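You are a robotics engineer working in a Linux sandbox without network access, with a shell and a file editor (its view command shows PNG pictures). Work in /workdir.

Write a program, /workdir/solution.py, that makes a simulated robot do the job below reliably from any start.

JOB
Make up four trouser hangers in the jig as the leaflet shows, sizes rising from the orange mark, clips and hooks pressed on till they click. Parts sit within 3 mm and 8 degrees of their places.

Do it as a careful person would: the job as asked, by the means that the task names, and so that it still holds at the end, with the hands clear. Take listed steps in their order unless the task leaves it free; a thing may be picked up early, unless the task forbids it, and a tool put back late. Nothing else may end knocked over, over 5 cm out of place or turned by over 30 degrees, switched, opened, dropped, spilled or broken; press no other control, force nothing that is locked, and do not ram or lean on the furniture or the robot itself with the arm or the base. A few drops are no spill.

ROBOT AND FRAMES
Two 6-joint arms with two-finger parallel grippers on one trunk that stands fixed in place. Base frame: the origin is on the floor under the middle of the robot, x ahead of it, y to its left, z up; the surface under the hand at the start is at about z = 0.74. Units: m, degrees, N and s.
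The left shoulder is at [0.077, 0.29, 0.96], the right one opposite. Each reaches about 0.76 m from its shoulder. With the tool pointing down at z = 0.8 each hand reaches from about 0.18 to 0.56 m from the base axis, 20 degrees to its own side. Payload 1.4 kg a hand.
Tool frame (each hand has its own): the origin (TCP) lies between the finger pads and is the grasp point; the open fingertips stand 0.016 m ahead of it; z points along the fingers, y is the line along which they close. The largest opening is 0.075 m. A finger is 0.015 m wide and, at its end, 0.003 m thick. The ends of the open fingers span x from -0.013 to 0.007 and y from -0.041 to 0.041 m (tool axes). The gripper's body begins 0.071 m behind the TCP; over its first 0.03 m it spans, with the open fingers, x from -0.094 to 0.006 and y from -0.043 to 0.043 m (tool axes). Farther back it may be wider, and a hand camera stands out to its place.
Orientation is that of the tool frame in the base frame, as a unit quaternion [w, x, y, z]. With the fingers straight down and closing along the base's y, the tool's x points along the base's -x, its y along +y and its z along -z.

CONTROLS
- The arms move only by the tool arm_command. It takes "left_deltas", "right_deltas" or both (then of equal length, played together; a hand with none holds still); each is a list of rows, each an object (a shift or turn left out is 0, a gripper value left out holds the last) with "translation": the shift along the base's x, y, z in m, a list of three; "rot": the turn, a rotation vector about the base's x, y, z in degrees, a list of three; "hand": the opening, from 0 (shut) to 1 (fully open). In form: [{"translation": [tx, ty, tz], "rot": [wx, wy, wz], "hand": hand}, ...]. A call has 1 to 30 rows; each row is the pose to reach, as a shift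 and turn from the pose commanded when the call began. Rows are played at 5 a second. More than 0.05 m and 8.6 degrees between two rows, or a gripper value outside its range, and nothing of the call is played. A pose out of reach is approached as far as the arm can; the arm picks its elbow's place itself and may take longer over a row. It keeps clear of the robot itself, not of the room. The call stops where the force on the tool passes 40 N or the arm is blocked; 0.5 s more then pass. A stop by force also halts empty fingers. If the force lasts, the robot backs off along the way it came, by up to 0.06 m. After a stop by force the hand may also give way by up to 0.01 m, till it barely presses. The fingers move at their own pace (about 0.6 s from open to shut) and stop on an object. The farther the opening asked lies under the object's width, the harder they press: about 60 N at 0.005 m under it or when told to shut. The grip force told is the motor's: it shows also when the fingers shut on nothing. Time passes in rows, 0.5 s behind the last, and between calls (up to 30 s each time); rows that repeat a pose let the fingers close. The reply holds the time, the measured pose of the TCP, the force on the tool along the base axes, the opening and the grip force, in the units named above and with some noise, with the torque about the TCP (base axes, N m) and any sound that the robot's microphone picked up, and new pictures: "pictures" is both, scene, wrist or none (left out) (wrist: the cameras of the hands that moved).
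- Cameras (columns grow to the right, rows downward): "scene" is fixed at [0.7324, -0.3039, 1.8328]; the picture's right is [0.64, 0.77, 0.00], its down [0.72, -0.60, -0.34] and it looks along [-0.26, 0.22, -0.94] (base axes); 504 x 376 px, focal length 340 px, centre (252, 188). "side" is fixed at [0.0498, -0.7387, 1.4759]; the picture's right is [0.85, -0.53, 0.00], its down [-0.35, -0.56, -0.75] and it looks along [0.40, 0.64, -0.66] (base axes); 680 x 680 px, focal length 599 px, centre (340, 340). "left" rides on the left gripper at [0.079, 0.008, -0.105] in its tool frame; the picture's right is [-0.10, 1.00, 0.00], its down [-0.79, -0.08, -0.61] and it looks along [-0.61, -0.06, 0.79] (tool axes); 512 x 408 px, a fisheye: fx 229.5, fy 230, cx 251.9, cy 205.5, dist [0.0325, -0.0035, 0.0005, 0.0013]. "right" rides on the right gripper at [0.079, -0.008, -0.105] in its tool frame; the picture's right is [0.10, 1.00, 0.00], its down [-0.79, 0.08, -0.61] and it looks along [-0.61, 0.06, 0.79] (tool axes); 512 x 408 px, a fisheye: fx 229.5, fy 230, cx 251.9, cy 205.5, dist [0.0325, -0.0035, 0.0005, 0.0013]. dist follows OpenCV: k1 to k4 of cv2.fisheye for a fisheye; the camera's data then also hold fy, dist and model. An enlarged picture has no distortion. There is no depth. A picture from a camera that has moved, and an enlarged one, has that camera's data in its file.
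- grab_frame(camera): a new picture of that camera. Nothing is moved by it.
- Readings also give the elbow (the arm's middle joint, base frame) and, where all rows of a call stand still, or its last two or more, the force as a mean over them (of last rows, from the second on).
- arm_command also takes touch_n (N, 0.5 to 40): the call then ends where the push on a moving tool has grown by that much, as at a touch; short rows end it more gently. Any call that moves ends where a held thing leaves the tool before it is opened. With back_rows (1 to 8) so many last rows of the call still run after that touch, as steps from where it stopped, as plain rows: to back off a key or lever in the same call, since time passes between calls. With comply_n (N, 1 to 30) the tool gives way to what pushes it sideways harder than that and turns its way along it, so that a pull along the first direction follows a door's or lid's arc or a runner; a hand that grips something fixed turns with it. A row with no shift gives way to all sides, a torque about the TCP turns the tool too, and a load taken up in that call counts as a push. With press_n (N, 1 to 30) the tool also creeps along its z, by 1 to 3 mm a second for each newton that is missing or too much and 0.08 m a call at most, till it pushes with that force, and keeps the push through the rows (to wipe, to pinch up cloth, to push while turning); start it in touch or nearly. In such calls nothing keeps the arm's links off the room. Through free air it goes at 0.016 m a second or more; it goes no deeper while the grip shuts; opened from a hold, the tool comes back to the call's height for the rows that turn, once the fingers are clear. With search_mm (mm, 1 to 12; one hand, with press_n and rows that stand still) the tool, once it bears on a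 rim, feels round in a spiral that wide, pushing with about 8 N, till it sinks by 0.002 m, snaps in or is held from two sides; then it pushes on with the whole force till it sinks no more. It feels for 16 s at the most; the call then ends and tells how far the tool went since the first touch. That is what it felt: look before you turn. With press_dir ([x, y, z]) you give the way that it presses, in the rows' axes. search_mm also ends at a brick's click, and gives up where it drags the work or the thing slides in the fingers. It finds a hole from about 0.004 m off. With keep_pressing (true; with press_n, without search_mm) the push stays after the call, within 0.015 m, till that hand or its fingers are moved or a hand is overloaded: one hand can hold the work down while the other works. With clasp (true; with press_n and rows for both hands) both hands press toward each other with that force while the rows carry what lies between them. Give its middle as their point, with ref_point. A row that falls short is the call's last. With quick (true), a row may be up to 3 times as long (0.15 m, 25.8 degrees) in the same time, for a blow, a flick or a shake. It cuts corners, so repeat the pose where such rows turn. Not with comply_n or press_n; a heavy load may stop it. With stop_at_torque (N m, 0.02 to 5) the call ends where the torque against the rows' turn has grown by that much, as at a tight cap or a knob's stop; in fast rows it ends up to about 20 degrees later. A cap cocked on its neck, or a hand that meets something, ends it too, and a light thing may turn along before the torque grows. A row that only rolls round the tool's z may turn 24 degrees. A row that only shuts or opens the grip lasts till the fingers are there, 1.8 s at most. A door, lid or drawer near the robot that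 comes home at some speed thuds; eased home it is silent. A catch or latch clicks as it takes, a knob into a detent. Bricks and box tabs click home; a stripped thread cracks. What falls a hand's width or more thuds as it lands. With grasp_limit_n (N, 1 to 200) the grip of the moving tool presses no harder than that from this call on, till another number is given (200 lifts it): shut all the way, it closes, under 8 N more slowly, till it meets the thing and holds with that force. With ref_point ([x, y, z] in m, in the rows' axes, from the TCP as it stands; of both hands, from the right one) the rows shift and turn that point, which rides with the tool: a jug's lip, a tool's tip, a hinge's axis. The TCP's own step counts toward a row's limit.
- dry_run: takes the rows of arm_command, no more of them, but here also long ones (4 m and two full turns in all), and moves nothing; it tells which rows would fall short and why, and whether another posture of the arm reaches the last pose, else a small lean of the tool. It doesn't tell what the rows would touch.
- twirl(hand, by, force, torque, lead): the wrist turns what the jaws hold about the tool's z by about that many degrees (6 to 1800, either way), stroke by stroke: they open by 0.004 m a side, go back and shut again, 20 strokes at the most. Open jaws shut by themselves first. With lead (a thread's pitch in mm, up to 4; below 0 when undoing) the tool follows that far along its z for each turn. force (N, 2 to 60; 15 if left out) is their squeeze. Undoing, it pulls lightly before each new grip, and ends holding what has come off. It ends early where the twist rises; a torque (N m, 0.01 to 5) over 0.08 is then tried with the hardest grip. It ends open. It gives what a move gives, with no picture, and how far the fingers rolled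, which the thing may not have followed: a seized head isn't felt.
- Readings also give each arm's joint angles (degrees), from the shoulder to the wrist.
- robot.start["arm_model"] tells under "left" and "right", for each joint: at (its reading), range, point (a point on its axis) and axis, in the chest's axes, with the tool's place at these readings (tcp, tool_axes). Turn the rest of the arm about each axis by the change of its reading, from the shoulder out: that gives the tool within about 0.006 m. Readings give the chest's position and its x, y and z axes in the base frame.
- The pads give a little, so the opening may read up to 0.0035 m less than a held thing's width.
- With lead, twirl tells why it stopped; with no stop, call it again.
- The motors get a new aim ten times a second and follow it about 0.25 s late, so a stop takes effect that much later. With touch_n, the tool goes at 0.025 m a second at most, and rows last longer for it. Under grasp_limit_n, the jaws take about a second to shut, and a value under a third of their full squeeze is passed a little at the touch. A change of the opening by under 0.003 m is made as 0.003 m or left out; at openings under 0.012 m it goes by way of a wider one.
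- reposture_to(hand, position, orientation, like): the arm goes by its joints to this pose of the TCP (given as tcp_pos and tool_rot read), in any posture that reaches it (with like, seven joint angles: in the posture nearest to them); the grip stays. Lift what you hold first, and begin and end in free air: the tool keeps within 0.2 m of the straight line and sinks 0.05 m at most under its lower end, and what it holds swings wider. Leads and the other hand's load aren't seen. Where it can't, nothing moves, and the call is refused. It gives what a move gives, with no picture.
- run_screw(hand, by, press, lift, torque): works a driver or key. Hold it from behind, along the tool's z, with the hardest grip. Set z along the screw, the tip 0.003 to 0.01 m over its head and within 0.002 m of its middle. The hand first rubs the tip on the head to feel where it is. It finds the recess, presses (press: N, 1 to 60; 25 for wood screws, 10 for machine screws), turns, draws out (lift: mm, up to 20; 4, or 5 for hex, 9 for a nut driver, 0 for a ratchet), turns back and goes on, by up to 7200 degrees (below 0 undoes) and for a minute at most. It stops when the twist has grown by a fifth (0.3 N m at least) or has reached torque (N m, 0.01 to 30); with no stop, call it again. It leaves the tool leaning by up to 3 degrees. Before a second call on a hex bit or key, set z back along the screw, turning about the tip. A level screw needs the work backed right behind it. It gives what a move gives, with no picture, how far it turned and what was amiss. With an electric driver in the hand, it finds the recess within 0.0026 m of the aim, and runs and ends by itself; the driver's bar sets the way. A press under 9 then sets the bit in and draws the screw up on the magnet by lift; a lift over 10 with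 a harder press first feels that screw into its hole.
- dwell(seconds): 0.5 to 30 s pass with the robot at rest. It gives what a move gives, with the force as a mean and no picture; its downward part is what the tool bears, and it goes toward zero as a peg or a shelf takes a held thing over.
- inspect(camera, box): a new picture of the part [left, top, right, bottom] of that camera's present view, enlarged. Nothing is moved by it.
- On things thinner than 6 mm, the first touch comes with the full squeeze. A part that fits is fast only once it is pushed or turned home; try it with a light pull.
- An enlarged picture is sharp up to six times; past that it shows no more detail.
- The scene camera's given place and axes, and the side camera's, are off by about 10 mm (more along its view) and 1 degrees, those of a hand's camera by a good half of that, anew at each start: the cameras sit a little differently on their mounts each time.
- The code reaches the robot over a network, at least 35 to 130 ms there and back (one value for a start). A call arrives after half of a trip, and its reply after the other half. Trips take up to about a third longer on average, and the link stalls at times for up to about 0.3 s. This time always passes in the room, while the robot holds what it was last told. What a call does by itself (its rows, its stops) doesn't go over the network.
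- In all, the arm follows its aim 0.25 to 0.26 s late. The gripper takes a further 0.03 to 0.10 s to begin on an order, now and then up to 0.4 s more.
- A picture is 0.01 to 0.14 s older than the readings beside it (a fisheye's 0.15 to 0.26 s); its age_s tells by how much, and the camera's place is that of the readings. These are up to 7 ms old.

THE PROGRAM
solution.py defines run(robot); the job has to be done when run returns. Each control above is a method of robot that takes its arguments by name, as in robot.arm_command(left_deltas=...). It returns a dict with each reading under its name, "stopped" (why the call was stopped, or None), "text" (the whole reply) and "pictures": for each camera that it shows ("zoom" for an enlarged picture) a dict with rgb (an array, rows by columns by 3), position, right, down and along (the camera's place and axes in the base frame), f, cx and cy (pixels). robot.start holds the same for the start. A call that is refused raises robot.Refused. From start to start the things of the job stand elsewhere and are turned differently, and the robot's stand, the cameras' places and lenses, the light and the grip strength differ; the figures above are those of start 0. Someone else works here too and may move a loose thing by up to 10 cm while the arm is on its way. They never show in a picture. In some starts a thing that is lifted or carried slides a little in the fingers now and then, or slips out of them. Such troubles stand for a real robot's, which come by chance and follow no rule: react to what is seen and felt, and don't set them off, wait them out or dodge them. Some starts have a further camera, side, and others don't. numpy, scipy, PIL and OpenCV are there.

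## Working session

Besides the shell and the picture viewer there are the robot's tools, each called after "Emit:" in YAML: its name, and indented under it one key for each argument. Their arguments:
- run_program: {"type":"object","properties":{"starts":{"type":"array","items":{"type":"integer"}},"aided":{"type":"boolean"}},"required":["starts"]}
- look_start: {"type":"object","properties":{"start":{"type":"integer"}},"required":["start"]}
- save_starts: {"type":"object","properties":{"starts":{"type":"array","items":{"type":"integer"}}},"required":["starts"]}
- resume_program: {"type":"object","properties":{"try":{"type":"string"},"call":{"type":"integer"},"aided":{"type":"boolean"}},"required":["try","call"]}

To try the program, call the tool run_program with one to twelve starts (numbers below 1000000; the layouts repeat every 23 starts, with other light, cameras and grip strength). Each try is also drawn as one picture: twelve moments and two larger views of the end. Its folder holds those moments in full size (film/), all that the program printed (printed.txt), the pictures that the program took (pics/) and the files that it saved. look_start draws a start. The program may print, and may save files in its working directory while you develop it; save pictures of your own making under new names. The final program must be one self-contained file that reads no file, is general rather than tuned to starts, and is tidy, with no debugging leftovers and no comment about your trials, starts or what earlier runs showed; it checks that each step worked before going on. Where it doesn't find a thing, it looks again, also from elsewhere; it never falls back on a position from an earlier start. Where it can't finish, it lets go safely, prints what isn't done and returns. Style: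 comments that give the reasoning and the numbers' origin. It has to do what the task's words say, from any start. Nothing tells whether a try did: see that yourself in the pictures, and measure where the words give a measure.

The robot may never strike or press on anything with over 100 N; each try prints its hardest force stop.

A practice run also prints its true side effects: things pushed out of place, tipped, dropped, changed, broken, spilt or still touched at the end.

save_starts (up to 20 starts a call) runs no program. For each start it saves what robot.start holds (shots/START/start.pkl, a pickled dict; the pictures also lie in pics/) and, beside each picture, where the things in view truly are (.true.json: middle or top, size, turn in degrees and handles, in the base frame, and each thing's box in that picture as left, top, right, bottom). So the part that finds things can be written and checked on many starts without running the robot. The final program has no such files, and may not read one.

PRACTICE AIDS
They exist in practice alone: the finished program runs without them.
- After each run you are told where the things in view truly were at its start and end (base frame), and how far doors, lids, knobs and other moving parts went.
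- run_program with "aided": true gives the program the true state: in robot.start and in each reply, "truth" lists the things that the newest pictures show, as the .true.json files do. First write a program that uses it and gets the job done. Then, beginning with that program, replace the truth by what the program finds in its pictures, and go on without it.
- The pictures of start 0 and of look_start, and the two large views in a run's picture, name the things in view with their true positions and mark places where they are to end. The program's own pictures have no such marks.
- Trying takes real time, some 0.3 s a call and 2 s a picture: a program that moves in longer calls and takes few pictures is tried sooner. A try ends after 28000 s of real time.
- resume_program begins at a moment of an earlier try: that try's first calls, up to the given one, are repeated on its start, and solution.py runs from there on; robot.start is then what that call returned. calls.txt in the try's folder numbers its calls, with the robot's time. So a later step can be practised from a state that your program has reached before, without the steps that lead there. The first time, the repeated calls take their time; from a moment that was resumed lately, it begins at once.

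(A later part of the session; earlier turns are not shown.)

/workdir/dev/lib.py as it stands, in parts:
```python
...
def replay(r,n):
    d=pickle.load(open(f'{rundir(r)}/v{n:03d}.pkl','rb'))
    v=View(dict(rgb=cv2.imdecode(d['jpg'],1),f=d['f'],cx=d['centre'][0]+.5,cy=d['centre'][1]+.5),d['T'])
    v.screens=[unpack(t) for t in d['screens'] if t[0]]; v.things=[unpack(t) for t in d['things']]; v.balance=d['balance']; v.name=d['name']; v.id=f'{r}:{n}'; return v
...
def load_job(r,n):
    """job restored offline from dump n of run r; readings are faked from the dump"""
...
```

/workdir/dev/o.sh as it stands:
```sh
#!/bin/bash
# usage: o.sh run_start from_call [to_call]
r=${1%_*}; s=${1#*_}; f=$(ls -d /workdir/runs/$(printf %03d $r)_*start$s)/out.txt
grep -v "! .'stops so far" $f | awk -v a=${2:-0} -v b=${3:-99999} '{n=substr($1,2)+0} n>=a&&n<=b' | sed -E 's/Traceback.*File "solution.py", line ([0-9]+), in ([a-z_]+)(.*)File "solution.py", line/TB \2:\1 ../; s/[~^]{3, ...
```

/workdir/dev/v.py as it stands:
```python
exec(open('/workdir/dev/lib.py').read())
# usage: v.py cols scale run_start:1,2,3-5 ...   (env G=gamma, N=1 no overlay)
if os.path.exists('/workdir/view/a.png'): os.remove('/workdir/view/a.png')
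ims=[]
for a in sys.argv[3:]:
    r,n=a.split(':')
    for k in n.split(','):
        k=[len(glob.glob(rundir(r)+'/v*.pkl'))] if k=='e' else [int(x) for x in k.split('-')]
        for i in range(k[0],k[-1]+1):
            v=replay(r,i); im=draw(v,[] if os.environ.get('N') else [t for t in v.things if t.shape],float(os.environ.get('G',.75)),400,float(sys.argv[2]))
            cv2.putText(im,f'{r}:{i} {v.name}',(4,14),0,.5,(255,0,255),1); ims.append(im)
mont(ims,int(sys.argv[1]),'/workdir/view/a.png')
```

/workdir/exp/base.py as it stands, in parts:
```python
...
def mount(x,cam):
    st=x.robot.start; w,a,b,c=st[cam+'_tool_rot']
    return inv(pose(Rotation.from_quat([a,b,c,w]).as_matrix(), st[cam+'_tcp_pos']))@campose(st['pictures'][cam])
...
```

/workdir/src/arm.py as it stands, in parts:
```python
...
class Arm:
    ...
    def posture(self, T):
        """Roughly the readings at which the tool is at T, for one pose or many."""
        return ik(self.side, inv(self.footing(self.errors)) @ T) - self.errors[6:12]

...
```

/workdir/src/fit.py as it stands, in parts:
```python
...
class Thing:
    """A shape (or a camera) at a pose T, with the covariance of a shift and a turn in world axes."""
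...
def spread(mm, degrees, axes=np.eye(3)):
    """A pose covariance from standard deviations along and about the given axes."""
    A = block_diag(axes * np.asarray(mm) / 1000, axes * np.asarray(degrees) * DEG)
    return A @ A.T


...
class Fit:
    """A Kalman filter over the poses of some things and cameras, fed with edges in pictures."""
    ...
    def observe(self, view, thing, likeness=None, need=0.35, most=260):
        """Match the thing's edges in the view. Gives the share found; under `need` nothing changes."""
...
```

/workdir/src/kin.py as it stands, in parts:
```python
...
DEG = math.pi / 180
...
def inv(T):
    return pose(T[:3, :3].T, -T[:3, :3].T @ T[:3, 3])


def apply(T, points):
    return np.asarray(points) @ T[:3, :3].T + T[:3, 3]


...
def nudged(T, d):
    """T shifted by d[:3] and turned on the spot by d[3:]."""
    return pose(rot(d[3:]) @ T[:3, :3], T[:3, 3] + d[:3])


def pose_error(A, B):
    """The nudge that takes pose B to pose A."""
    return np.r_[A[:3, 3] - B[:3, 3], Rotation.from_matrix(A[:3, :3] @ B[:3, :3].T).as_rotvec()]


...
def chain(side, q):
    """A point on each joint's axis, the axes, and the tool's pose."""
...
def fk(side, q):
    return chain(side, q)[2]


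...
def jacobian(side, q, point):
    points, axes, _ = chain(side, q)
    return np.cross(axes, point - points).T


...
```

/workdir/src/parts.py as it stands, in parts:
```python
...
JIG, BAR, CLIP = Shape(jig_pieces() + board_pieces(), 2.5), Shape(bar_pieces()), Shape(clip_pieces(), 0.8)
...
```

```bash
cd /workdir; W=150 dev/o.sh 35_179 240 290; echo ...; W=150 dev/o.sh 35_179 890 925; echo ...; W=150 dev/o.sh 35_179 995 1012;  echo ...; W=150 dev/o.sh 35_166 810 830
```

```text
c241 p55 closed 0.0214 0.022 [-0.6 -0.9 0.9 -0.8 0.3 0.2] [-1.5 0.4 7.1]
c243 p55 held clip [51 52] [-0.3 0.5 -1.6] [-0.7 -0.4 0.1]
c243 p56 step pass 3.5 L hold[0 0 45] w22
c246 p56 offer clip [57 57] [0.5 -3.4 0.3] [-0.4 0.1 -0.5]
c251 p57 closed 0.0262 0.022 [0.7 0.2 -0.4 0.1 -0.2 0.1] [0.4 -0.3 -1.1]
c251 p57 TROUBLE the fingers did not close on the part as planned close_on<hand_over
c252 p57 held clip [42 42] [-0.1 -0 0] [-0.1 -0 -0.1]
c254 p58 step pass 3.5 L hold[0 0 45] w22
c258 p58 offer clip [57 56] [0.1 -4.5 0] [-0.3 0.2 -0.6]
c263 p59 closed 0.0262 0.022 [0.7 0.7 0.3 0.4 0.3 0.3] [0.0 0.0 0.5]
c263 p59 TROUBLE the fingers did not close on the part as planned close_on<hand_over
c264 p59 held clip [42 44] [0 -0.1 0] [-0 -0 -0]
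c266 p60 step pass 4.6 L hold[0 0 45] w22
c270 p60 offer clip [58 58] [-0.9 -4.1 -0.8] [-0.5 0.7 -0.1]
c273 p61 closed 0.0262 0.022 [-0.5 0.3 -0.1 -0.8 -0.2 0.1] [-0.7 -0.4 -0.6]
c273 p61 TROUBLE the fingers did not close on the part as planned close_on<hand_over
c274 p61 held clip [53 53] [-0.1 -0.1 -0] [-0.1 -0.2 0]
c276 p62 step pass 4.3 L hold[0 0 45] w22
c280 p62 offer clip [54 55] [-0.2 -4.4 1] [-0.5 0.3 -0.9]
c285 p63 closed 0.0262 0.022 [1.6 1 -0 0.1 0.1 0.1] [-1.7 -0.5 1.4]
c285 p63 TROUBLE the fingers did not close on the part as planned close_on<hand_over
c286 p63 held clip [45 45] [-0 0.4 -0.2] [0.1 0.5 0.5]
c288 p64 NOTE afresh
...
c893 p165 closed 0.0134 0.015 [0.1 0.2 -1.3 -0 0.1 0] [0.8 0.6 0.2]
c896 p165 held hook [69 65] [-1.7 -0.9 0.5] [1.6 0.7 -0.7]
c896 p166 step fit 1.5 R hold[0 0 27] w15 y-88 l-30 t0
c899 p166 jig right 0.63 [-5.3 -0.4 0.2 -0.1 -0.2 0.1] 15
c900 p167 jig right 0.63 [-5.3 -0.4 0.2 -0.1 -0.2 0.1] 15
c901 p168 NOTE jig again 0.53 [4.7 1 -0 0.1 0.2 -0]
c901 p169 TROUBLE the board has shifted aim<fit
c902 p169 held hook [63 62] [-0.2 0.2 1.3] [-0.8 -0.1 -0.6]
c903 p170 step fit 3.8 R hold[0 0 27] w15 y-87 l-31 t0
c905 p170 jig right 0.18 [0 0 0 0 0 0] 0
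c906 p171 jig right 0.17 [0 0 0 0 0 0] 0
c907 p172 NOTE jig again 0.27 [10.8 27.7 -2 0.2 -0.3 2.3]
c908 p173 held hook [63 64] [0.1 -0.2 0] [0.6 -0.2 -0.1]
c909 p174 target red marker [4 5] [0 0 0] [0 0 0]
c909 p175 TROUBLE the red marker is not seen in its seat aim<fit
c910 p175 held hook [63 64] [0.1 -0.1 -0.3] [0.5 -0 -0.2]
c911 p176 === red marker
c915 p176 TROUBLE a hook had to be let go anyhow put_aside
c919 p176 candidate hook 0.57
c921 p176 examine hook [58 58] [-0.5 -0.1 -1.1] at [20.5 -254.4 4.9] [1 0 -0.1] -1.6
c923 p177 examine red marker [69] [-4.7 0.5 0.7] at [85.4 0.5 69.7] [0 -0 1] 57.4
c923 p178 === hook 4
c925 p178 examine hook [65 67] [0.2 1.5 -0.5] at [20.7 -253 4.4] [1 0 -0.1] -2.1
c925 p179 route pass 8.8 R hold[0 0 27] w15 y-75 l14 t0
...
c997 p193 jig right 0.15 [0 0 0 0 0 0] 0
c998 p194 jig right 0.19 [0 0 0 0 0 0] 0
c999 p195 NOTE jig again 0.24 [7.7 18.1 0.5 0.1 -0.5 0.4]
c1000 p196 held hook [66 66] [-0 0 0] [0.5 0.5 -0.5]
c1001 p197 target red marker [0 0] [0 0 0] [0 0 0]
c1001 p198 TROUBLE the red marker is not seen in its seat aim<fit
c1002 p198 held hook [66 56] [-0 -0.1 0] [0.3 0 -0.3]
c1003 p199 === red marker
c1007 p199 TROUBLE a hook had to be let go anyhow put_aside
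c1011 p199 candidate hook 0.55
...
c811 p176 closed 0.0204 0.022 [-0.3 -0.9 -0.4 -0.3 -0.1 -0.3] [-0.6 1.0 0.3]
c813 p176 held yellow marker [56 55] [-0.3 0.3 -0.1] [-0.6 -0.7 -0.9]
c813 p177 step fit 0.0 R hold[0 0 9] w22 y-44 l14 t0
c816 p177 jig right 0.58 [0.4 -1.2 0.8 0.2 -0 -0.1] 2
c817 p178 held yellow marker [57 58] [-0 -0 -0] [0.1 0 0.1]
c818 p179 target bar [2 7] [0 0 0] [0 0 0]
c818 p180 TROUBLE the bar 1 is not seen in its seat aim<fit
c819 p180 held yellow marker [56 56] [-0.1 0.2 0.3] [0.1 -0.1 0.7]
c820 p181 === bar 1
c826 p181 NOTE propped 71 71
c826 p181 examine bar [71] [3.4 0.6 1.1] at [-86.6 0.6 52.1] [-0 -0 1] 36.2
c826 p182 route fit 0.0 R hold[0 0 32] w12 y44 l14 t0
c828 p182 pre bar [62 70] [-0.4 0.6 3.9] [-1.8 -0.6 0.5]
```

```bash
cd /workdir; python3 dev/v.py 4 0.7 35_179:166,170,174,193,197,56 35_166:177,179,181 35_163:136,138,140; W=150 dev/o.sh 35_166 826 860 | head -14; grep "c6[45] \|^6[45] " runs/035_start163/calls.txt | cut -c1-300
```

```text
c826 p181 NOTE propped 71 71
c826 p181 examine bar [71] [3.4 0.6 1.1] at [-86.6 0.6 52.1] [-0 -0 1] 36.2
c826 p182 route fit 0.0 R hold[0 0 32] w12 y44 l14 t0
c828 p182 pre bar [62 70] [-0.4 0.6 3.9] [-1.8 -0.6 0.5]
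c832 p183 closed 0.0104 0.012 [0.7 0.3 -0.4 0.1 -0.2 0.5] [0.2 0.8 1.1]
c834 p183 held bar [57 57] [-1.9 -1.8 1.6] [-1.9 1.6 -0.5]
c834 p184 step fit 0.0 R hold[0 0 32] w12 y43 l18 t0
c836 p184 jig right 0.47 [0.5 0.7 0.4 -0.1 -0.1 -0.2] 1
c837 p185 held bar [63 63] [0 0 -0.1] [-0 0.1 -0]
c841 p186 hop [0 0 0] [-0.4 -0.8 0.1] -7.6 [-0.7 0.2 -0.8]
c842 p186 down [0.1 0.4 -0.1 0 -0.1 -0.3] [-0.3 -0.3 2.1]
c845 p186 check_seat bar [74 74] [-0.4 -0.1 0] [0.2 -0 -0.3]
c845 p187 seated 0.4 [0.2 -0 -0.3]
c845 p187 === yellow marker
64 135.6 s inspect
65 161.9 s arm_command
```

View /workdir/view/a.png

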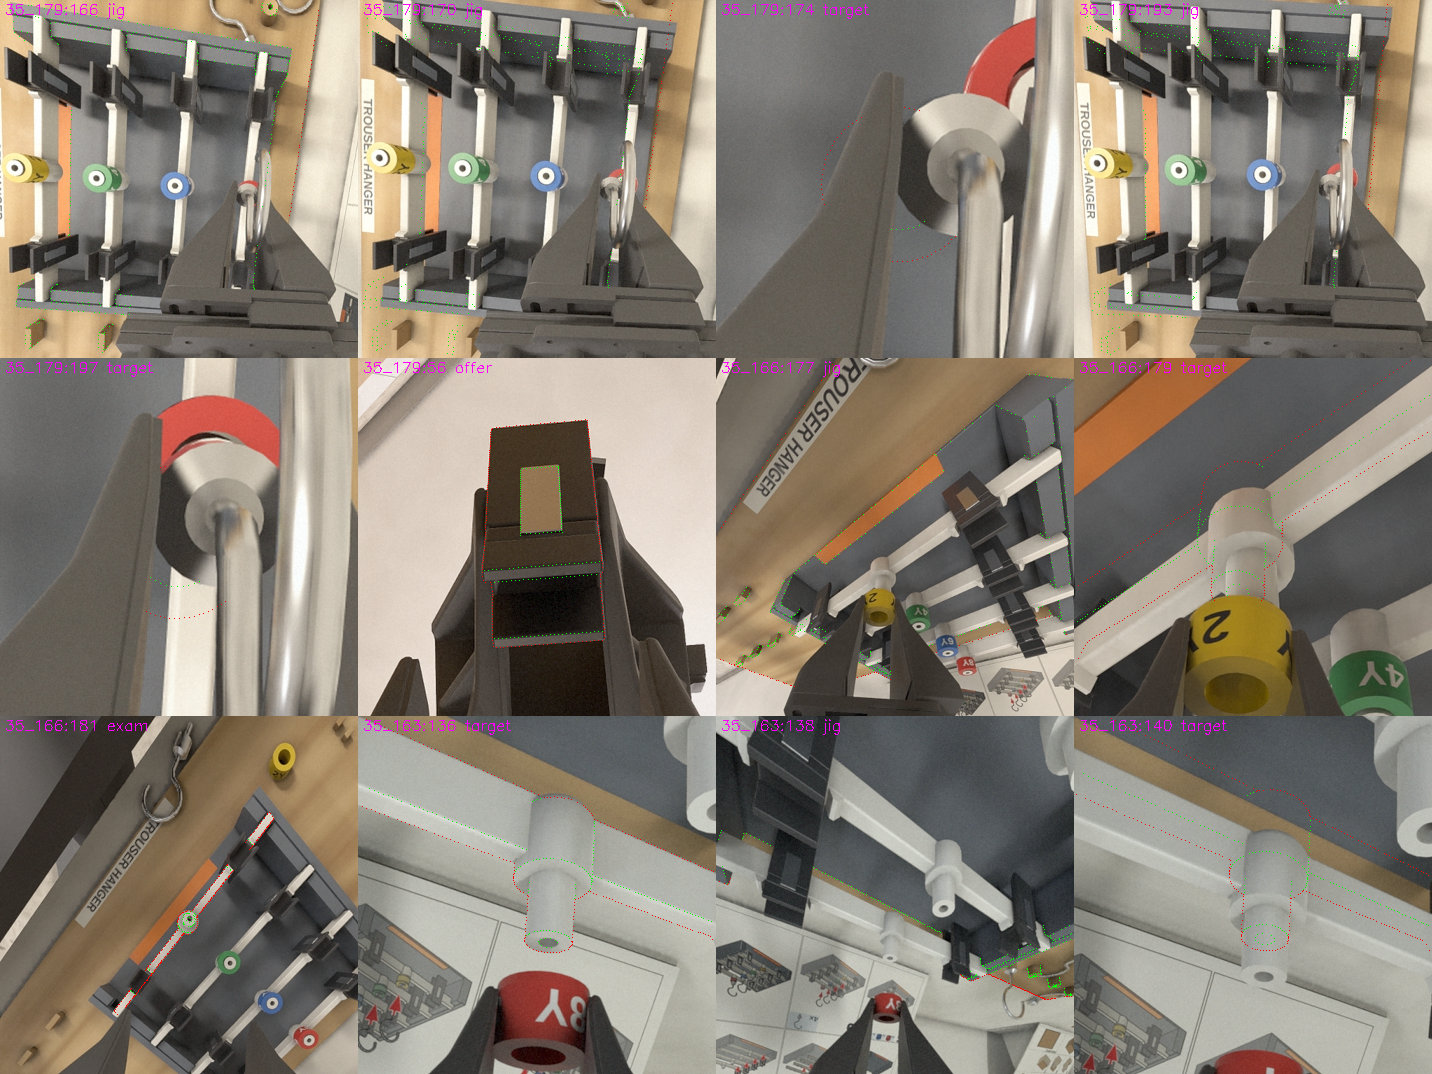

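```bash
cd /workdir/dev; ls ../runs/035_start179/d0[89]* ../runs/035_start179/d10*| xargs -n1 basename | tr '\n' ' '; cat > g7.py <<'E'
import lib; from lib import *
lib.say=lambda *a,**k:0; lib.shot=lambda *a,**k:0
r='35_179'; job,seat=load_job(r,896); arm=job.arms[1]; J=job.jig
print(); print('errors',arm.errors[6:12]/DEG,arm.errors[12:16]/DEG,arm.errors[16:19]*1000,arm.errors[19:]/DEG)
d=np.random.default_rng(0)
for n in (166,170,193):
    v=replay(r,n); T0=v.T if n!=166 else nudged(v.T,np.array([.0053,.0004,0,0,0,0])); best_=None
    for k in range(40):
        v.T=nudged(T0,d.normal(size=6)*[.006,.006,.004,.02,.02,.01]); v.cov=spread(5,1.5); Fit(v).observe(v,Thing(JIG,J),most=600,need=.1); v.cov=spread(2,.5); q=Fit(v).observe(v,Thing(JIG,J),most=600)
        if not best_ or q>best_[0]: best_=(q,v.T)
    q=arm.posture(T0@inv(arm.mount())); P,A,T=chain('right',q)
    e=pose_error(best_[1],T0); Jc=jacobian('right',q,T0[:3,3])
    centres = np.array([*(P[1:4] + P[2:5]) / 2, apply(T, [-0.044, 0, -0.11])]); w=-9.81*np.array([1.5,1,.5,1.1])
    lev=np.array([w[j:]@(centres[j:]-P[j+1]) for j in range(4)]); tq=A[1:5,0]*lev[:,1]-A[1:5,1]*lev[:,0]
    print(n,round(best_[0],2),e*U,'q',q/DEG,'torques',tq); 
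    Jf=np.array([pose_error(fk('right',q+1e-5*x)@arm.mount(),fk('right',q)@arm.mount()) for x in np.eye(6)]).T/1e-5
    print('   dq',np.linalg.solve(Jf,e)/DEG)
E
python3 g7.py; cat ../src/kin.py | sed -n 60,156p
```

```text
d0813.pkl d0823.pkl d0875.pkl d0886.pkl d0896.pkl d0903.pkl d0911.pkl d0921.pkl d0923.pkl d0933.pkl d0942.pkl d0954.pkl d0963.pkl d0972.pkl d0983.pkl d0994.pkl d1003.pkl d1013.pkl d1015.pkl d1025.pkl d1035.pkl d1047.pkl 
errors [ 1.22 -0.31 -0.05  4.8   1.41  2.59] [ 0.04  0.02  0.34 -0.02] [15.9  -0.02 -4.36] [-0.1  -0.27]
166 0.66 [-6.04 -0.02  0.25 -0.09 -0.15 -0.  ] q [ 20.35  66.91  37.16  59.81 -30.7  109.51] torques [13.59  5.61  0.42  0.3 ]
   dq [ 0.22 -3.23  6.25 -3.23  0.19  0.2 ]
170 0.4 [ 12.9  -11.8  -17.24  -0.05   2.42  -1.26] q [ 20.13  71.74  26.47  64.78 -31.92 109.42] torques [13.85  5.61  0.44  0.31]
   dq [-1.55  5.53 -7.14  3.93 -0.83 -0.06]
193 0.31 [-0.43 -0.39 -6.38 -0.94  3.34 -0.78] q [ 20.4   67.02  34.98  60.05 -32.01 112.5 ] torques [13.64  5.65  0.46  0.31]
   dq [ 0.03 -0.05  1.    1.97 -0.02  1.01]

def inv(T):
    return pose(T[:3, :3].T, -T[:3, :3].T @ T[:3, 3])


def apply(T, points):
    return np.asarray(points) @ T[:3, :3].T + T[:3, 3]


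def shifted(T, by):
    T = T.copy()
    T[..., :3, 3] += by
    return T


def backed(T, distance):
    """A tool pose drawn back along its fingers."""
    return shifted(T, -distance * T[..., :3, 2])


def turned(T, R, about):
    return pose(R, about - R @ about) @ T


def nudged(T, d):
    """T shifted by d[:3] and turned on the spot by d[3:]."""
    return pose(rot(d[3:]) @ T[:3, :3], T[:3, 3] + d[:3])


def pose_error(A, B):
    """The nudge that takes pose B to pose A."""
    return np.r_[A[:3, 3] - B[:3, 3], Rotation.from_matrix(A[:3, :3] @ B[:3, :3].T).as_rotvec()]


def nearest(poses, T):
    return min(poses, key=lambda other: norm(other - T))


# ---------------------------------------------------------------- the arms' geometry
# The links' lengths and the joints' ranges (less two degrees) are those of robot.start['arm_model'].
BASE = {'left': np.array([0.06, 0.3, 0.96]), 'right': np.array([0.06, -0.3, 0.96])}
LOW = np.array([-140, -88, 17, -88, -88, -118]) * DEG
HIGH = np.array([140, 118, 175, 88, 88, 118]) * DEG


def joints_of(side, angles):
    """The six true joints among the seven that are read, counted alike for both arms."""
    s = -1 if side == 'left' else 1
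    return np.array([s * angles[0], angles[1], angles[3], angles[4], s * (angles[5] - 90), s * angles[6]]) * DEG


def chain(side, q):
    """A point on each joint's axis, the axes, and the tool's pose."""
    R1 = rz(q[0])
    p2 = BASE[side] + R1 @ [0.02, 0, 0]
    p3 = p2 + R1 @ ry(q[1]) @ [0, 0, 0.264]
    p4 = p3 + R1 @ ry(q[1] + q[2]) @ [-0.06, 0, 0.245]
    R4 = R1 @ ry(q[1] + q[2] + q[3])
    p5 = p4 + R4 @ [0, 0, 0.074]
    R = R4 @ rx(q[4]) @ rz(q[5])
    return (np.array([BASE[side], p2, p3, p4, p5, p5]),
            np.array([R1[:, 2], R1[:, 1], R1[:, 1], R1[:, 1], R4[:, 0], R[:, 2]]),
            pose(R, p5 + R @ [0.044, 0, 0.1663]))


def fk(side, q):
    return chain(side, q)[2]


def ik(side, T):
    """The joint angles for one tool pose or an array of them; NaN where out of reach."""
    R = T[..., :3, :3]
    w = T[..., :3, 3] - R @ [0.044, 0, 0.1663] - BASE[side]
    head = np.arctan2(w[..., 1], w[..., 0])
    c, s = np.cos(head)[..., None], np.sin(head)[..., None]
    ahead, aside = c * R[..., 0, :] + s * R[..., 1, :], c * R[..., 1, :] - s * R[..., 0, :]
    pitch = np.arctan2(ahead[..., 2], R[..., 2, 2]) % (2 * math.pi)
    r = np.hypot(w[..., 0], w[..., 1]) - 0.02 - 0.074 * np.sin(pitch)
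    z = w[..., 2] - 0.074 * np.cos(pitch)
    upper, fore = 0.264, math.hypot(0.06, 0.245)
    bend = (r * r + z * z - upper ** 2 - fore ** 2) / (2 * upper * fore)
    bend = np.arccos(np.where(np.abs(bend) <= 1, bend, np.nan))
    shoulder = np.arctan2(r, z) - np.arctan2(fore * np.sin(bend), upper + fore * np.cos(bend))
    elbow = bend + math.atan2(0.06, 0.245)
    return np.stack([head, shoulder, elbow, pitch - shoulder - elbow, np.arcsin(np.clip(-aside[..., 2], -1, 1)),
                     np.arctan2(aside[..., 0], aside[..., 1])], -1)


def jacobian(side, q, point):
    points, axes, _ = chain(side, q)
    return np.cross(axes, point - points).T


def leeway(q):
    """How far postures are from the nearest joint limit, in degrees. A nearly straight elbow counts a quarter."""
    return np.nan_to_num(np.minimum((q - LOW) * [1, 1, 0.25, 1, 1, 1], HIGH - q).min(-1) / DEG, nan=-90)
```

```bash
cd /workdir && ls && wc -l src/*.py && cat build.sh
```

```text
build.sh
dev
exp
pics
runs
shots
solution.py
src
src_ctx2
src_ctx4a
src_ctx4b
src_ctx5a
src_ctx6a
src_ctx8a
src_run031
src_run034
src_run035
start0
view
   247 src/arm.py
   358 src/cell.py
   249 src/fit.py
   209 src/job.py
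   156 src/kin.py
   383 src/main.py
    82 src/parts.py
   364 src/plan.py
   174 src/route.py
   328 src/survey.py
  2550 total
#!/bin/bash
cd /workdir; F=$(ls src/{kin,fit,parts,arm,survey,plan,route,cell,job,main}.py 2>/dev/null >/dev/null; for n in kin fit parts arm survey plan route cell job main; do [ -f src/$n.py ] && echo src/$n.py; done)
if [ "$1" = final ]; then cat $F | grep -v '#D$' > solution.py; else cat $F exp/dbg.py $1 > solution.py; fi
python3 -c "import ast;ast.parse(open('solution.py').read())"
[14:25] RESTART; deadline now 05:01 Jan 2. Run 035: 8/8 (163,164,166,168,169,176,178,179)
```

```bash
cd /workdir && cat src/main.py
```

```text
# ---------------------------------------------------------------- the job
class Entry:
    """How a kind of part goes into its seat.

    At `mouth` mm above the seat it would strike a rim if it were off, and at `drop` mm the hand stops lowering it.
    `doubt` is how far off the aim may be and `catch` how much the fit forgives: across and along the bar (mm),
    and about the upright (degrees). It may go in turned by `askew` degrees about the jig's axes.
    The hand that brings it has to be able to `push` with so many newtons, and aims anew after so many `tries`.
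    """

    def __init__(self, mouth, drop, doubt, catch, askew, push=5, tries=6, clicks=False):
        self.mouth, self.drop, self.askew, self.push = mouth / 1000, drop / 1000, np.array(askew) * DEG, push
        self.hover, self.tries, self.clicks = self.mouth - self.drop + 0.012, tries, clicks
        self.doubt, self.catch = (np.array(v) * [0.001, 0.001, DEG] for v in (doubt, catch))


BARS.entry = Entry(12, 0, (1.2, 1.5, 1.2), (2, 2, 1), (1, 4, 0))
# The fingers would stand on the bar's bumps, so a clip slides the last 10 mm by itself.
CLIPS.entry = Entry(41, 10, (2.2, 0, 0), (1.8, 9, 9), (5, 2.5, 1.5), clicks=True)
HOOKS.entry = Entry(14, 1.5, (1.3, 1.6, 0), (1.1, 1.1, 90), (2.5, 2.5, 4.5), push=40, tries=16, clicks=True)
for each in MARKERS:
    each.entry = Entry(17, 2.5, (1.3, 1.3, 0), (1, 1, 90), (3, 3, 0))


class Seat:
    """A place in the jig (mm in its frame), and the part that has been fitted there."""

    def __init__(self, name, kind, jig, place, bar=None):
        self.name, self.kind, self.bar, self.part, self.steps = name, kind, bar, None, 0
        self.T = jig @ pose(None, np.array(place) / 1000)

    def offset(self, part):
        """How far a part's middle is from its place (m), and how it is turned."""
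        T = nearest(self.T @ self.kind.twins, part.T)
        turn = pose_error(part.T, T)[3:] * [1, 1, self.kind not in MARKERS]
        return norm(part.centre() - apply(T, self.kind.centre)), turn

    def holds(self, part):
        """The job allows 3 mm and 8 degrees; the pictures add up to 2 mm, and an unpressed clip stands 1 mm high."""
        distance, turn = self.offset(part)
        # The slots let a bar turn by 0.2 degrees and shift by 1 mm; an end that is out tilts it by 2.6 degrees.
        if self.kind is BARS and (distance > 0.0035 or abs(turn[2]) > 0.8 * DEG or abs(turn[0]) > 1.3 * DEG):
            return False
        return distance < 0.005 and norm(turn) < 7 * DEG


def seats_of(jig):
    """All seats in the leaflet's order. Within a step the far hanger comes first, as the hands lean toward the robot.

    The orange mark is at the jig's near edge; the sizes are yellow 2Y, green 4Y, blue 6Y and red 8Y.
    """
    slots = {4: 90, 3: 30, 2: -30, 1: -90}
    bars = {n: Seat(f'bar {n}', BARS, jig, (x, 0, 40)) for n, x in slots.items()}
    clips = [Seat(f'{side} clip {n}', CLIPS, jig, (x, y, 17.5), bars[n])
             for side, y in (('left', 75), ('right', -75)) for n, x in slots.items()]
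    markers = [Seat(MARKERS[n - 1].name, MARKERS[n - 1], jig, (x, 0, 61), bars[n]) for n, x in slots.items()]
    hooks = [Seat(f'hook {n}', HOOKS, jig, (x, 0, 64), bars[n]) for n, x in slots.items()]
    return [*bars.values(), *clips, *markers, *hooks]


class Job(Handler):
    def __init__(self, robot):
        super().__init__(robot)
        self.seats = []

    def loose(self):
        return [p for p in self.parts if all(p is not seat.part for seat in self.seats)]

    def next_seat(self, kind):
        return min((seat for seat in self.seats if seat.kind is kind), key=lambda seat: bool(seat.part))

    def route(self, part, seat):
        goal = shifted(seat.T, part.kind.entry.drop * UP)
        return Route(self.arms, part, goal, self.space(part), self.failed, self.dice)

    def pick_cost(self, part, space):
        return min((g.cost for arm in self.arms for g in best(grasps(arm, part.kind, part.T, space), 4)), default=20)

    def choose(self, seat):
        """The loose part for a seat: one that lies in its way, else the easiest."""
        def cost(part):
            return self.pick_cost(part, self.space(part)) + 2 * part.troubles - 100 * (seat.offset(part)[0] < 0.03)

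        for _ in range(3):
            choice = [p for p in self.loose() if p.kind is seat.kind]
            if choice:
                return min(choice, key=cost)
            self.search()
        raise DeadEnd(f'no {seat.kind.name} is to be found')

    def take_up(self, part, seat, must_lay=False):
        """Look at a part and pick it up so that it can go on to its seat, unless it is there after all."""
        part.troubles += 1
        if not self.examine(part):
            raise Lost(part, 'is not where it was')
        if seat.holds(part) and not part.kind.entry.clicks:
            seat.part, part.T = part, seat.T
            return
        step = self.route(part, seat).first_grasp(part.T, must_lay=must_lay)
        if not step.what:
            raise (DeadEnd if part.troubles > 7 else Trouble)(f'no hand can take a {part.kind.name} as it lies')
        say('route', step.what, round(step.cost, 1), desc(step.grasp))  #D
        self.pick(part, step.grasp)
        part.troubles -= 1

    def bring_out(self):
        """Move parts out from behind the jig that could not be reached over the hangers later."""
        for part in self.loose():
            own = [seat for seat in self.seats if seat.kind is part.kind]
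            later = Space(self.jig, [Part(seat.kind, seat.T) for seat in self.seats[:self.seats.index(own[-1])]], part)
            cost = self.pick_cost(part, later)
            behind = cost == 20 and abs(apply(inv(self.jig), part.centre())[1]) < 0.2
            if behind or (cost > 4 and self.pick_cost(part, Space(self.jig, [], part)) < cost - 1.5):
                say('=== bring out', part.kind.name, round(cost, 1))  #D
                for _ in range(3):
                    try:
                        if not self.holder():
                            self.take_up(part, own[0], must_lay=True)
                        self.put_aside(self.holder())
                        break
                    except Trouble as trouble:
                        self.cope(trouble)
                        if part not in self.parts:
                            break

    def put_aside(self, arm):
        part = arm.load
        step = self.route(part, self.next_seat(part.kind)).by_table(arm.held)
        if not step.what:
            self.set_down_unseen(arm)
            raise Lost(part, 'had to be let go anyhow')
        self.lay_down(arm, step)

    def holder(self):
        return next((arm for arm in self.arms if arm.load), None)

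    def cope(self, trouble):
        for _ in range(3):
            say('TROUBLE', trouble, tag=2)  #D
            try:
                return self.recover(trouble)
            except Trouble as more:
                trouble = more

    def fill_seats(self):
        """Take step after step, each from what is seen and felt then, until every seat has its part."""
        last, setbacks = None, 0
        while seat := next((s for s in self.seats if not s.part), None):
            if seat is not last:
                say('===', seat.name)  #D
                self.failed.clear()
            last = seat
            seat.steps += 1
            if seat.steps > 40:
                raise DeadEnd(f'the {seat.name} could not be fitted')
            try:
                self.advance(seat, setbacks > 3)
                setbacks = 0
            except Trouble as trouble:
                self.cope(trouble)
                setbacks += 1

    def advance(self, seat, afresh):
        """One step. After setbacks in a row something is not as thought, so the part and its bar are seen `afresh`."""
        dump(self, seat)  #D
        arm = self.holder()
        if afresh and (arm or seat.bar):
            say('NOTE afresh')  #D
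            if arm:
                self.put_aside(arm)
            if seat.bar:
                self.check_bar(seat.bar)
        elif not arm:
            self.take_up(self.choose(seat), seat)
        elif arm.load.kind is not seat.kind:
            self.put_aside(arm)
        else:
            step = self.route(arm.load, seat).next_step(arm.held)
            say('step', step.what, round(step.cost, 1), step.what and desc(step.grasp))  #D
            if step.what == 'fit':
                self.fit(arm, seat, step.grasp)
            elif step.what == 'pass':
                self.hand_over(arm, step)
            elif step.what == 'lay':
                self.lay_down(arm, step)
            else:
                self.put_aside(arm)

    def find_jig_again(self, arm):
        """The board lies loose on the table. Tells whether the jig is seen elsewhere, and moves the map with it."""
        view = arm.look(apply(self.jig, JIG_CORNERS), 0.03)
        view.screens += [self.carried(arm)]
        fixture = Thing(JIG, self.jig)
        for wider in (6, 1):
            fixture.cov = spread((2 * wider, 2 * wider, 1), (0.2, 0.2, 0.5 * wider))
            quality = Fit(fixture).observe(view, fixture, need=0.2, most=600)
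        say('NOTE jig again', round(quality, 2), pose_error(fixture.T, self.jig) * U); shot(view, [fixture], 'again')  #D
        if quality > 0.4:
            move = levelled(fixture.T, BOARD_TOP) @ inv(self.jig)
            self.jig = move @ self.jig
            for each in self.parts + self.seats:
                each.T = move @ each.T
        return quality > 0.4

    def aim(self, arm, seat, place):
        """The tool pose that puts the held part in its seat, turned as `place` is, from pictures taken just above."""
        part = self.carried(arm)
        view = self.sight_jig(arm, surprise=14) or self.sight_jig(arm, surprise=14)
        if not view and self.find_jig_again(arm):
            raise Trouble('the board has shifted')
        # What the calibration leaves over, in this posture, is made up for by moving the goal.
        here = arm.camera() @ inv(view.T) if view else np.eye(4)
        self.check_grip(arm, 1, 0.7 if part.kind is BARS else 1.5)
        mouth = apply(seat.T, part.kind.entry.mouth * UP)
        if seat.bar:
            # The marker hides the neck from a hook, but sits on it within 0.4 mm.
            marker = next(s for s in self.seats if s.bar is seat.bar and s.kind in MARKERS)
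            under = marker if part.kind is HOOKS else seat.bar
            target = Part(under.kind, here @ under.T)
            target.doubt((0.6, 0.9, 0.4), (0.1, 0.5, 0.15))
            reach = 0.035 if under.kind is BARS else 0.015
            view = arm.look(mouth + [[0, -reach, -0.015], [0, reach, -0.015], [0, 0, 0.005]], 0.012)
            view.screens += self.screens(arm, under.part)
            if not refit(view, target):
                under.part = None
                raise Trouble(f'the {under.name} is not seen in its seat')
            here = nearest([target.T, target.flipped()], under.T) @ inv(under.T)
        T = pose(place[:3, :3], seat.T[:3, 3] + apply(here, mouth) - mouth) @ arm.held.grip
        if norm(pose_error(T, arm.tool())[3:]) > 3.5 * DEG:
            raise Trouble(f'a {part.kind.name} has turned in the fingers')
        return T

    def thread(self, arm, T):
        """Lower the held part toward the tool pose T. If it meets a rim, lift it and try the likeliest spot left."""
        entry, goal = arm.load.kind.entry, T @ inv(arm.held.grip)
        spots = np.vstack([np.zeros(3), self.dice.normal(size=(400, 3)) * 1.3])
        # Large errors of aim are less rare than a bell curve has them.
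        chances = (1 + (spots ** 2) @ (entry.doubt > 0) / 3) ** -2.5
        spots *= entry.doubt

        def off():
            return pose_error(self.carried(arm).T, goal)

        for attempt in range(entry.tries):
            x, y, yaw = spots[np.argmax(chances)]
            aimed = nudged(goal, np.array([x, y, 0, 0, 0, yaw])) @ arm.held.grip
            above = shifted(aimed, (entry.mouth + 0.004) * UP)
            arm.line(above)
            arm.settle(above, entry.catch[0] / 2, 5)
            arm.line(shifted(aimed, entry.mouth * UP))
            tried, free = off()[[0, 1, 5]], arm.get('wrist_force')[2]
            if math.hypot(tried[0] - x, tried[1] - y) > 0.0045:
                raise Trouble(f'a {arm.load.kind.name} is kept off its seat')
            # Two steps: in a stiff posture 8 mm would push so hard on a rim that the part turns in the fingers.
            for _ in range(2):
                if arm.get('wrist_force')[2] < free + 4 or off()[2] < entry.mouth - 0.0025:
                    arm.line(shifted(arm.tool(), -0.004 * UP))
            say('hop', np.array([x * 1000, y * 1000, yaw / DEG]), tried * [1000, 1000, 57], round(1000 * (off()[2] - entry.mouth), 1), arm.get('wrist_force'))  #D
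            # On a rim the arm's give lets the reading sink by 2 mm, with some 5 N.
            if off()[2] > entry.mouth - 0.0045 and arm.load.kind in MARKERS and attempt % 2:
                arm.line(shifted(aimed, (entry.mouth - 0.001) * UP))
                arm.feel()
                say('felt', off() * U, arm.get('wrist_force'))  #D
            if off()[2] < entry.mouth - 0.0045:
                arm.reach(shifted(aimed, entry.drop * UP))
                say('down', off() * U, arm.get('wrist_force'))  #D
                if off()[2] < entry.drop + 0.004:
                    return
            # If the rim came early, the part hangs lower than was seen.
            early = np.clip(off()[2] - entry.mouth + 0.0006, 0, 0.003)
            goal = shifted(goal, early * UP)
            arm.line(shifted(above, (0.003 + early) * UP))
            if arm.load.kind is HOOKS:
                self.check_grip(arm, 0.4, 2)
            chances *= 1 - 0.97 * np.exp(-0.5 * (((spots - tried) / entry.catch) ** 2).sum(1) ** 2)
        raise Trouble(f'a {arm.load.kind.name} does not go in')

    def fit(self, arm, seat, grasp):
        part, entry, clicks = arm.load, seat.kind.entry, self.link.clicks
        self.failed.append(grasp)
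        self.travel(arm, arm.joints_for(shifted(grasp.T, entry.hover * UP)))
        self.thread(arm, self.aim(arm, seat, grasp.T @ inv(grasp.grip)))
        for _ in range(2 * (part.kind is HOOKS)):
            stayed = self.link.clicks != clicks or arm.press(apply(inv(arm.held.grip), (0, 0, 0.018)))
            if not stayed and self.link.clicks == clicks:
                # Let go now, it would fall between the bars, where no hand gets at it.
                arm.line(shifted(grasp.T, entry.hover * UP))
                raise Trouble('a hook has tipped under the push')
        self.let_go(arm, grasp.opening)
        part.T = nearest(seat.T @ part.kind.twins, part.T)
        for attempt in range(4 if part.kind is CLIPS else 1):
            if self.link.clicks == clicks:
                self.check_seat(arm, seat, part)
                if part.kind is CLIPS:
                    arm = self.press_clip(arm, seat, attempt)
        if entry.clicks and self.link.clicks <= clicks:
            raise Trouble(f'the {seat.name} has not clicked')
        seat.part, part.T = part, seat.T

    def check_seat(self, arm, seat, part):
        part.doubt((1.2, 1.5, 1.5), (0.7, 1, 0.5) if part.kind is BARS else (2, 2, 4))
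        if not (self.watch(arm, part) and seat.holds(part)) and not self.examine(part):
            raise Lost(part, 'is not in its seat')
        say('seated', round(1000 * seat.offset(part)[0], 1), seat.offset(part)[1] / DEG)  #D
        if not seat.holds(part):
            raise Trouble(f'the {seat.name} is not well seated')

    def press_clip(self, last, seat, attempt):
        """Push a clip home with shut fingertips, which wedge between its two tabs. Tells which arm did it.

        The arm that was there `last` goes first; after that the two take turns.
        """
        tip, others = np.array([0.001, 0, 0.016]), Space(self.jig, [s.part for s in self.seats if s.part])
        tools = pointing_at(apply(seat.T, (0, 0, 0.053)), range(-60, 61, 15), LEANS)
        tools, options = tools @ pose(None, -tip), []
        for arm in self.arms:
            out_of_turn = 3 * (arm is last) if attempt else 1.5 * (arm is not last)
            costs = (awkwardness(arm, tools, 0) + 0.5 * np.abs(tools[:, 0, 1]) + out_of_turn
                     + 0.3 * norm(tools - arm.tool(), axis=(1, 2)) + attempt * self.dice.random(len(tools)))
            options += [(cost, arm, T) for cost, T in zip(costs, tools) if np.isfinite(cost)]
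        for _, arm, T in sorted(options, key=lambda o: o[0]):
            if others.room(T, 0) > 0 and may_push(arm, T, 45):
                break
        else:
            raise Trouble('there is no room to press a clip')
        touching = next(up for up in np.arange(0.015, -0.02, -0.0005)
                        if CLIPS.tree.query(hand_points(inv(seat.T) @ shifted(T, up * UP), 0))[0].min() < 0.0012)
        self.travel(arm, arm.joints_for(shifted(T, (touching + 0.018) * UP)), 0)
        arm.settle(shifted(T, (touching + 0.006) * UP), 0.001)
        arm.line(shifted(T, (touching - 0.001) * UP))
        say('poke', round(touching * 1000, 1), desc(Grasp(arm, CLIPS.holds[0], T, 0, 0, 0)), arm.get('wrist_force'))  #D
        arm.press(tip)
        with contextlib.suppress(Trouble):
            arm.line(shifted(T, (touching + 0.025) * UP))
        return arm

    def check_bar(self, seat):
        """A bar that is no longer in its slots has to be fitted again. That is not decided on one look."""
        for _ in range(2):
            if self.examine(seat.part) and seat.holds(seat.part):
                say('bar ok', round(1000 * seat.offset(seat.part)[0], 1), seat.offset(seat.part)[1] / DEG)  #D
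                seat.part.T = seat.T
                return
            say('NOTE bar off', round(1000 * seat.offset(seat.part)[0], 1), seat.offset(seat.part)[1] / DEG)  #D
        seat.part = None

    def hangers_in_place(self):
        """A last look at each bar. What has clicked is fast on it, and the hook keeps the marker on."""
        for seat in self.seats[:4]:
            with contextlib.suppress(Trouble):
                self.check_bar(seat)
        return all(seat.part for seat in self.seats)

    def make_up(self):
        self.get_ready()
        self.seats = seats_of(self.jig)
        self.bring_out()
        self.fill_seats()
        while not self.hangers_in_place():
            self.fill_seats()

    def leave(self):
        """Lay down what is still held and draw both hands back."""
        for arm in self.arms * 2:
            try:
                if arm.load:
                    self.put_aside(arm)
                self.stand_by(arm)
            except Trouble as trouble:
                print(f'While drawing the {arm.side} hand back: {trouble}.')


def run(robot):
    job = Job(robot)
    try:
        job.make_up()
        print('Four hangers are made up.')
    except (Trouble, DeadEnd) as trouble:
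        missing = ', '.join(seat.name for seat in job.seats if not seat.part) or 'all of the job'
        print(f'Stopped, as {trouble}. Not done: {missing}.')
    job.leave()
    final_look(job)  #D
```

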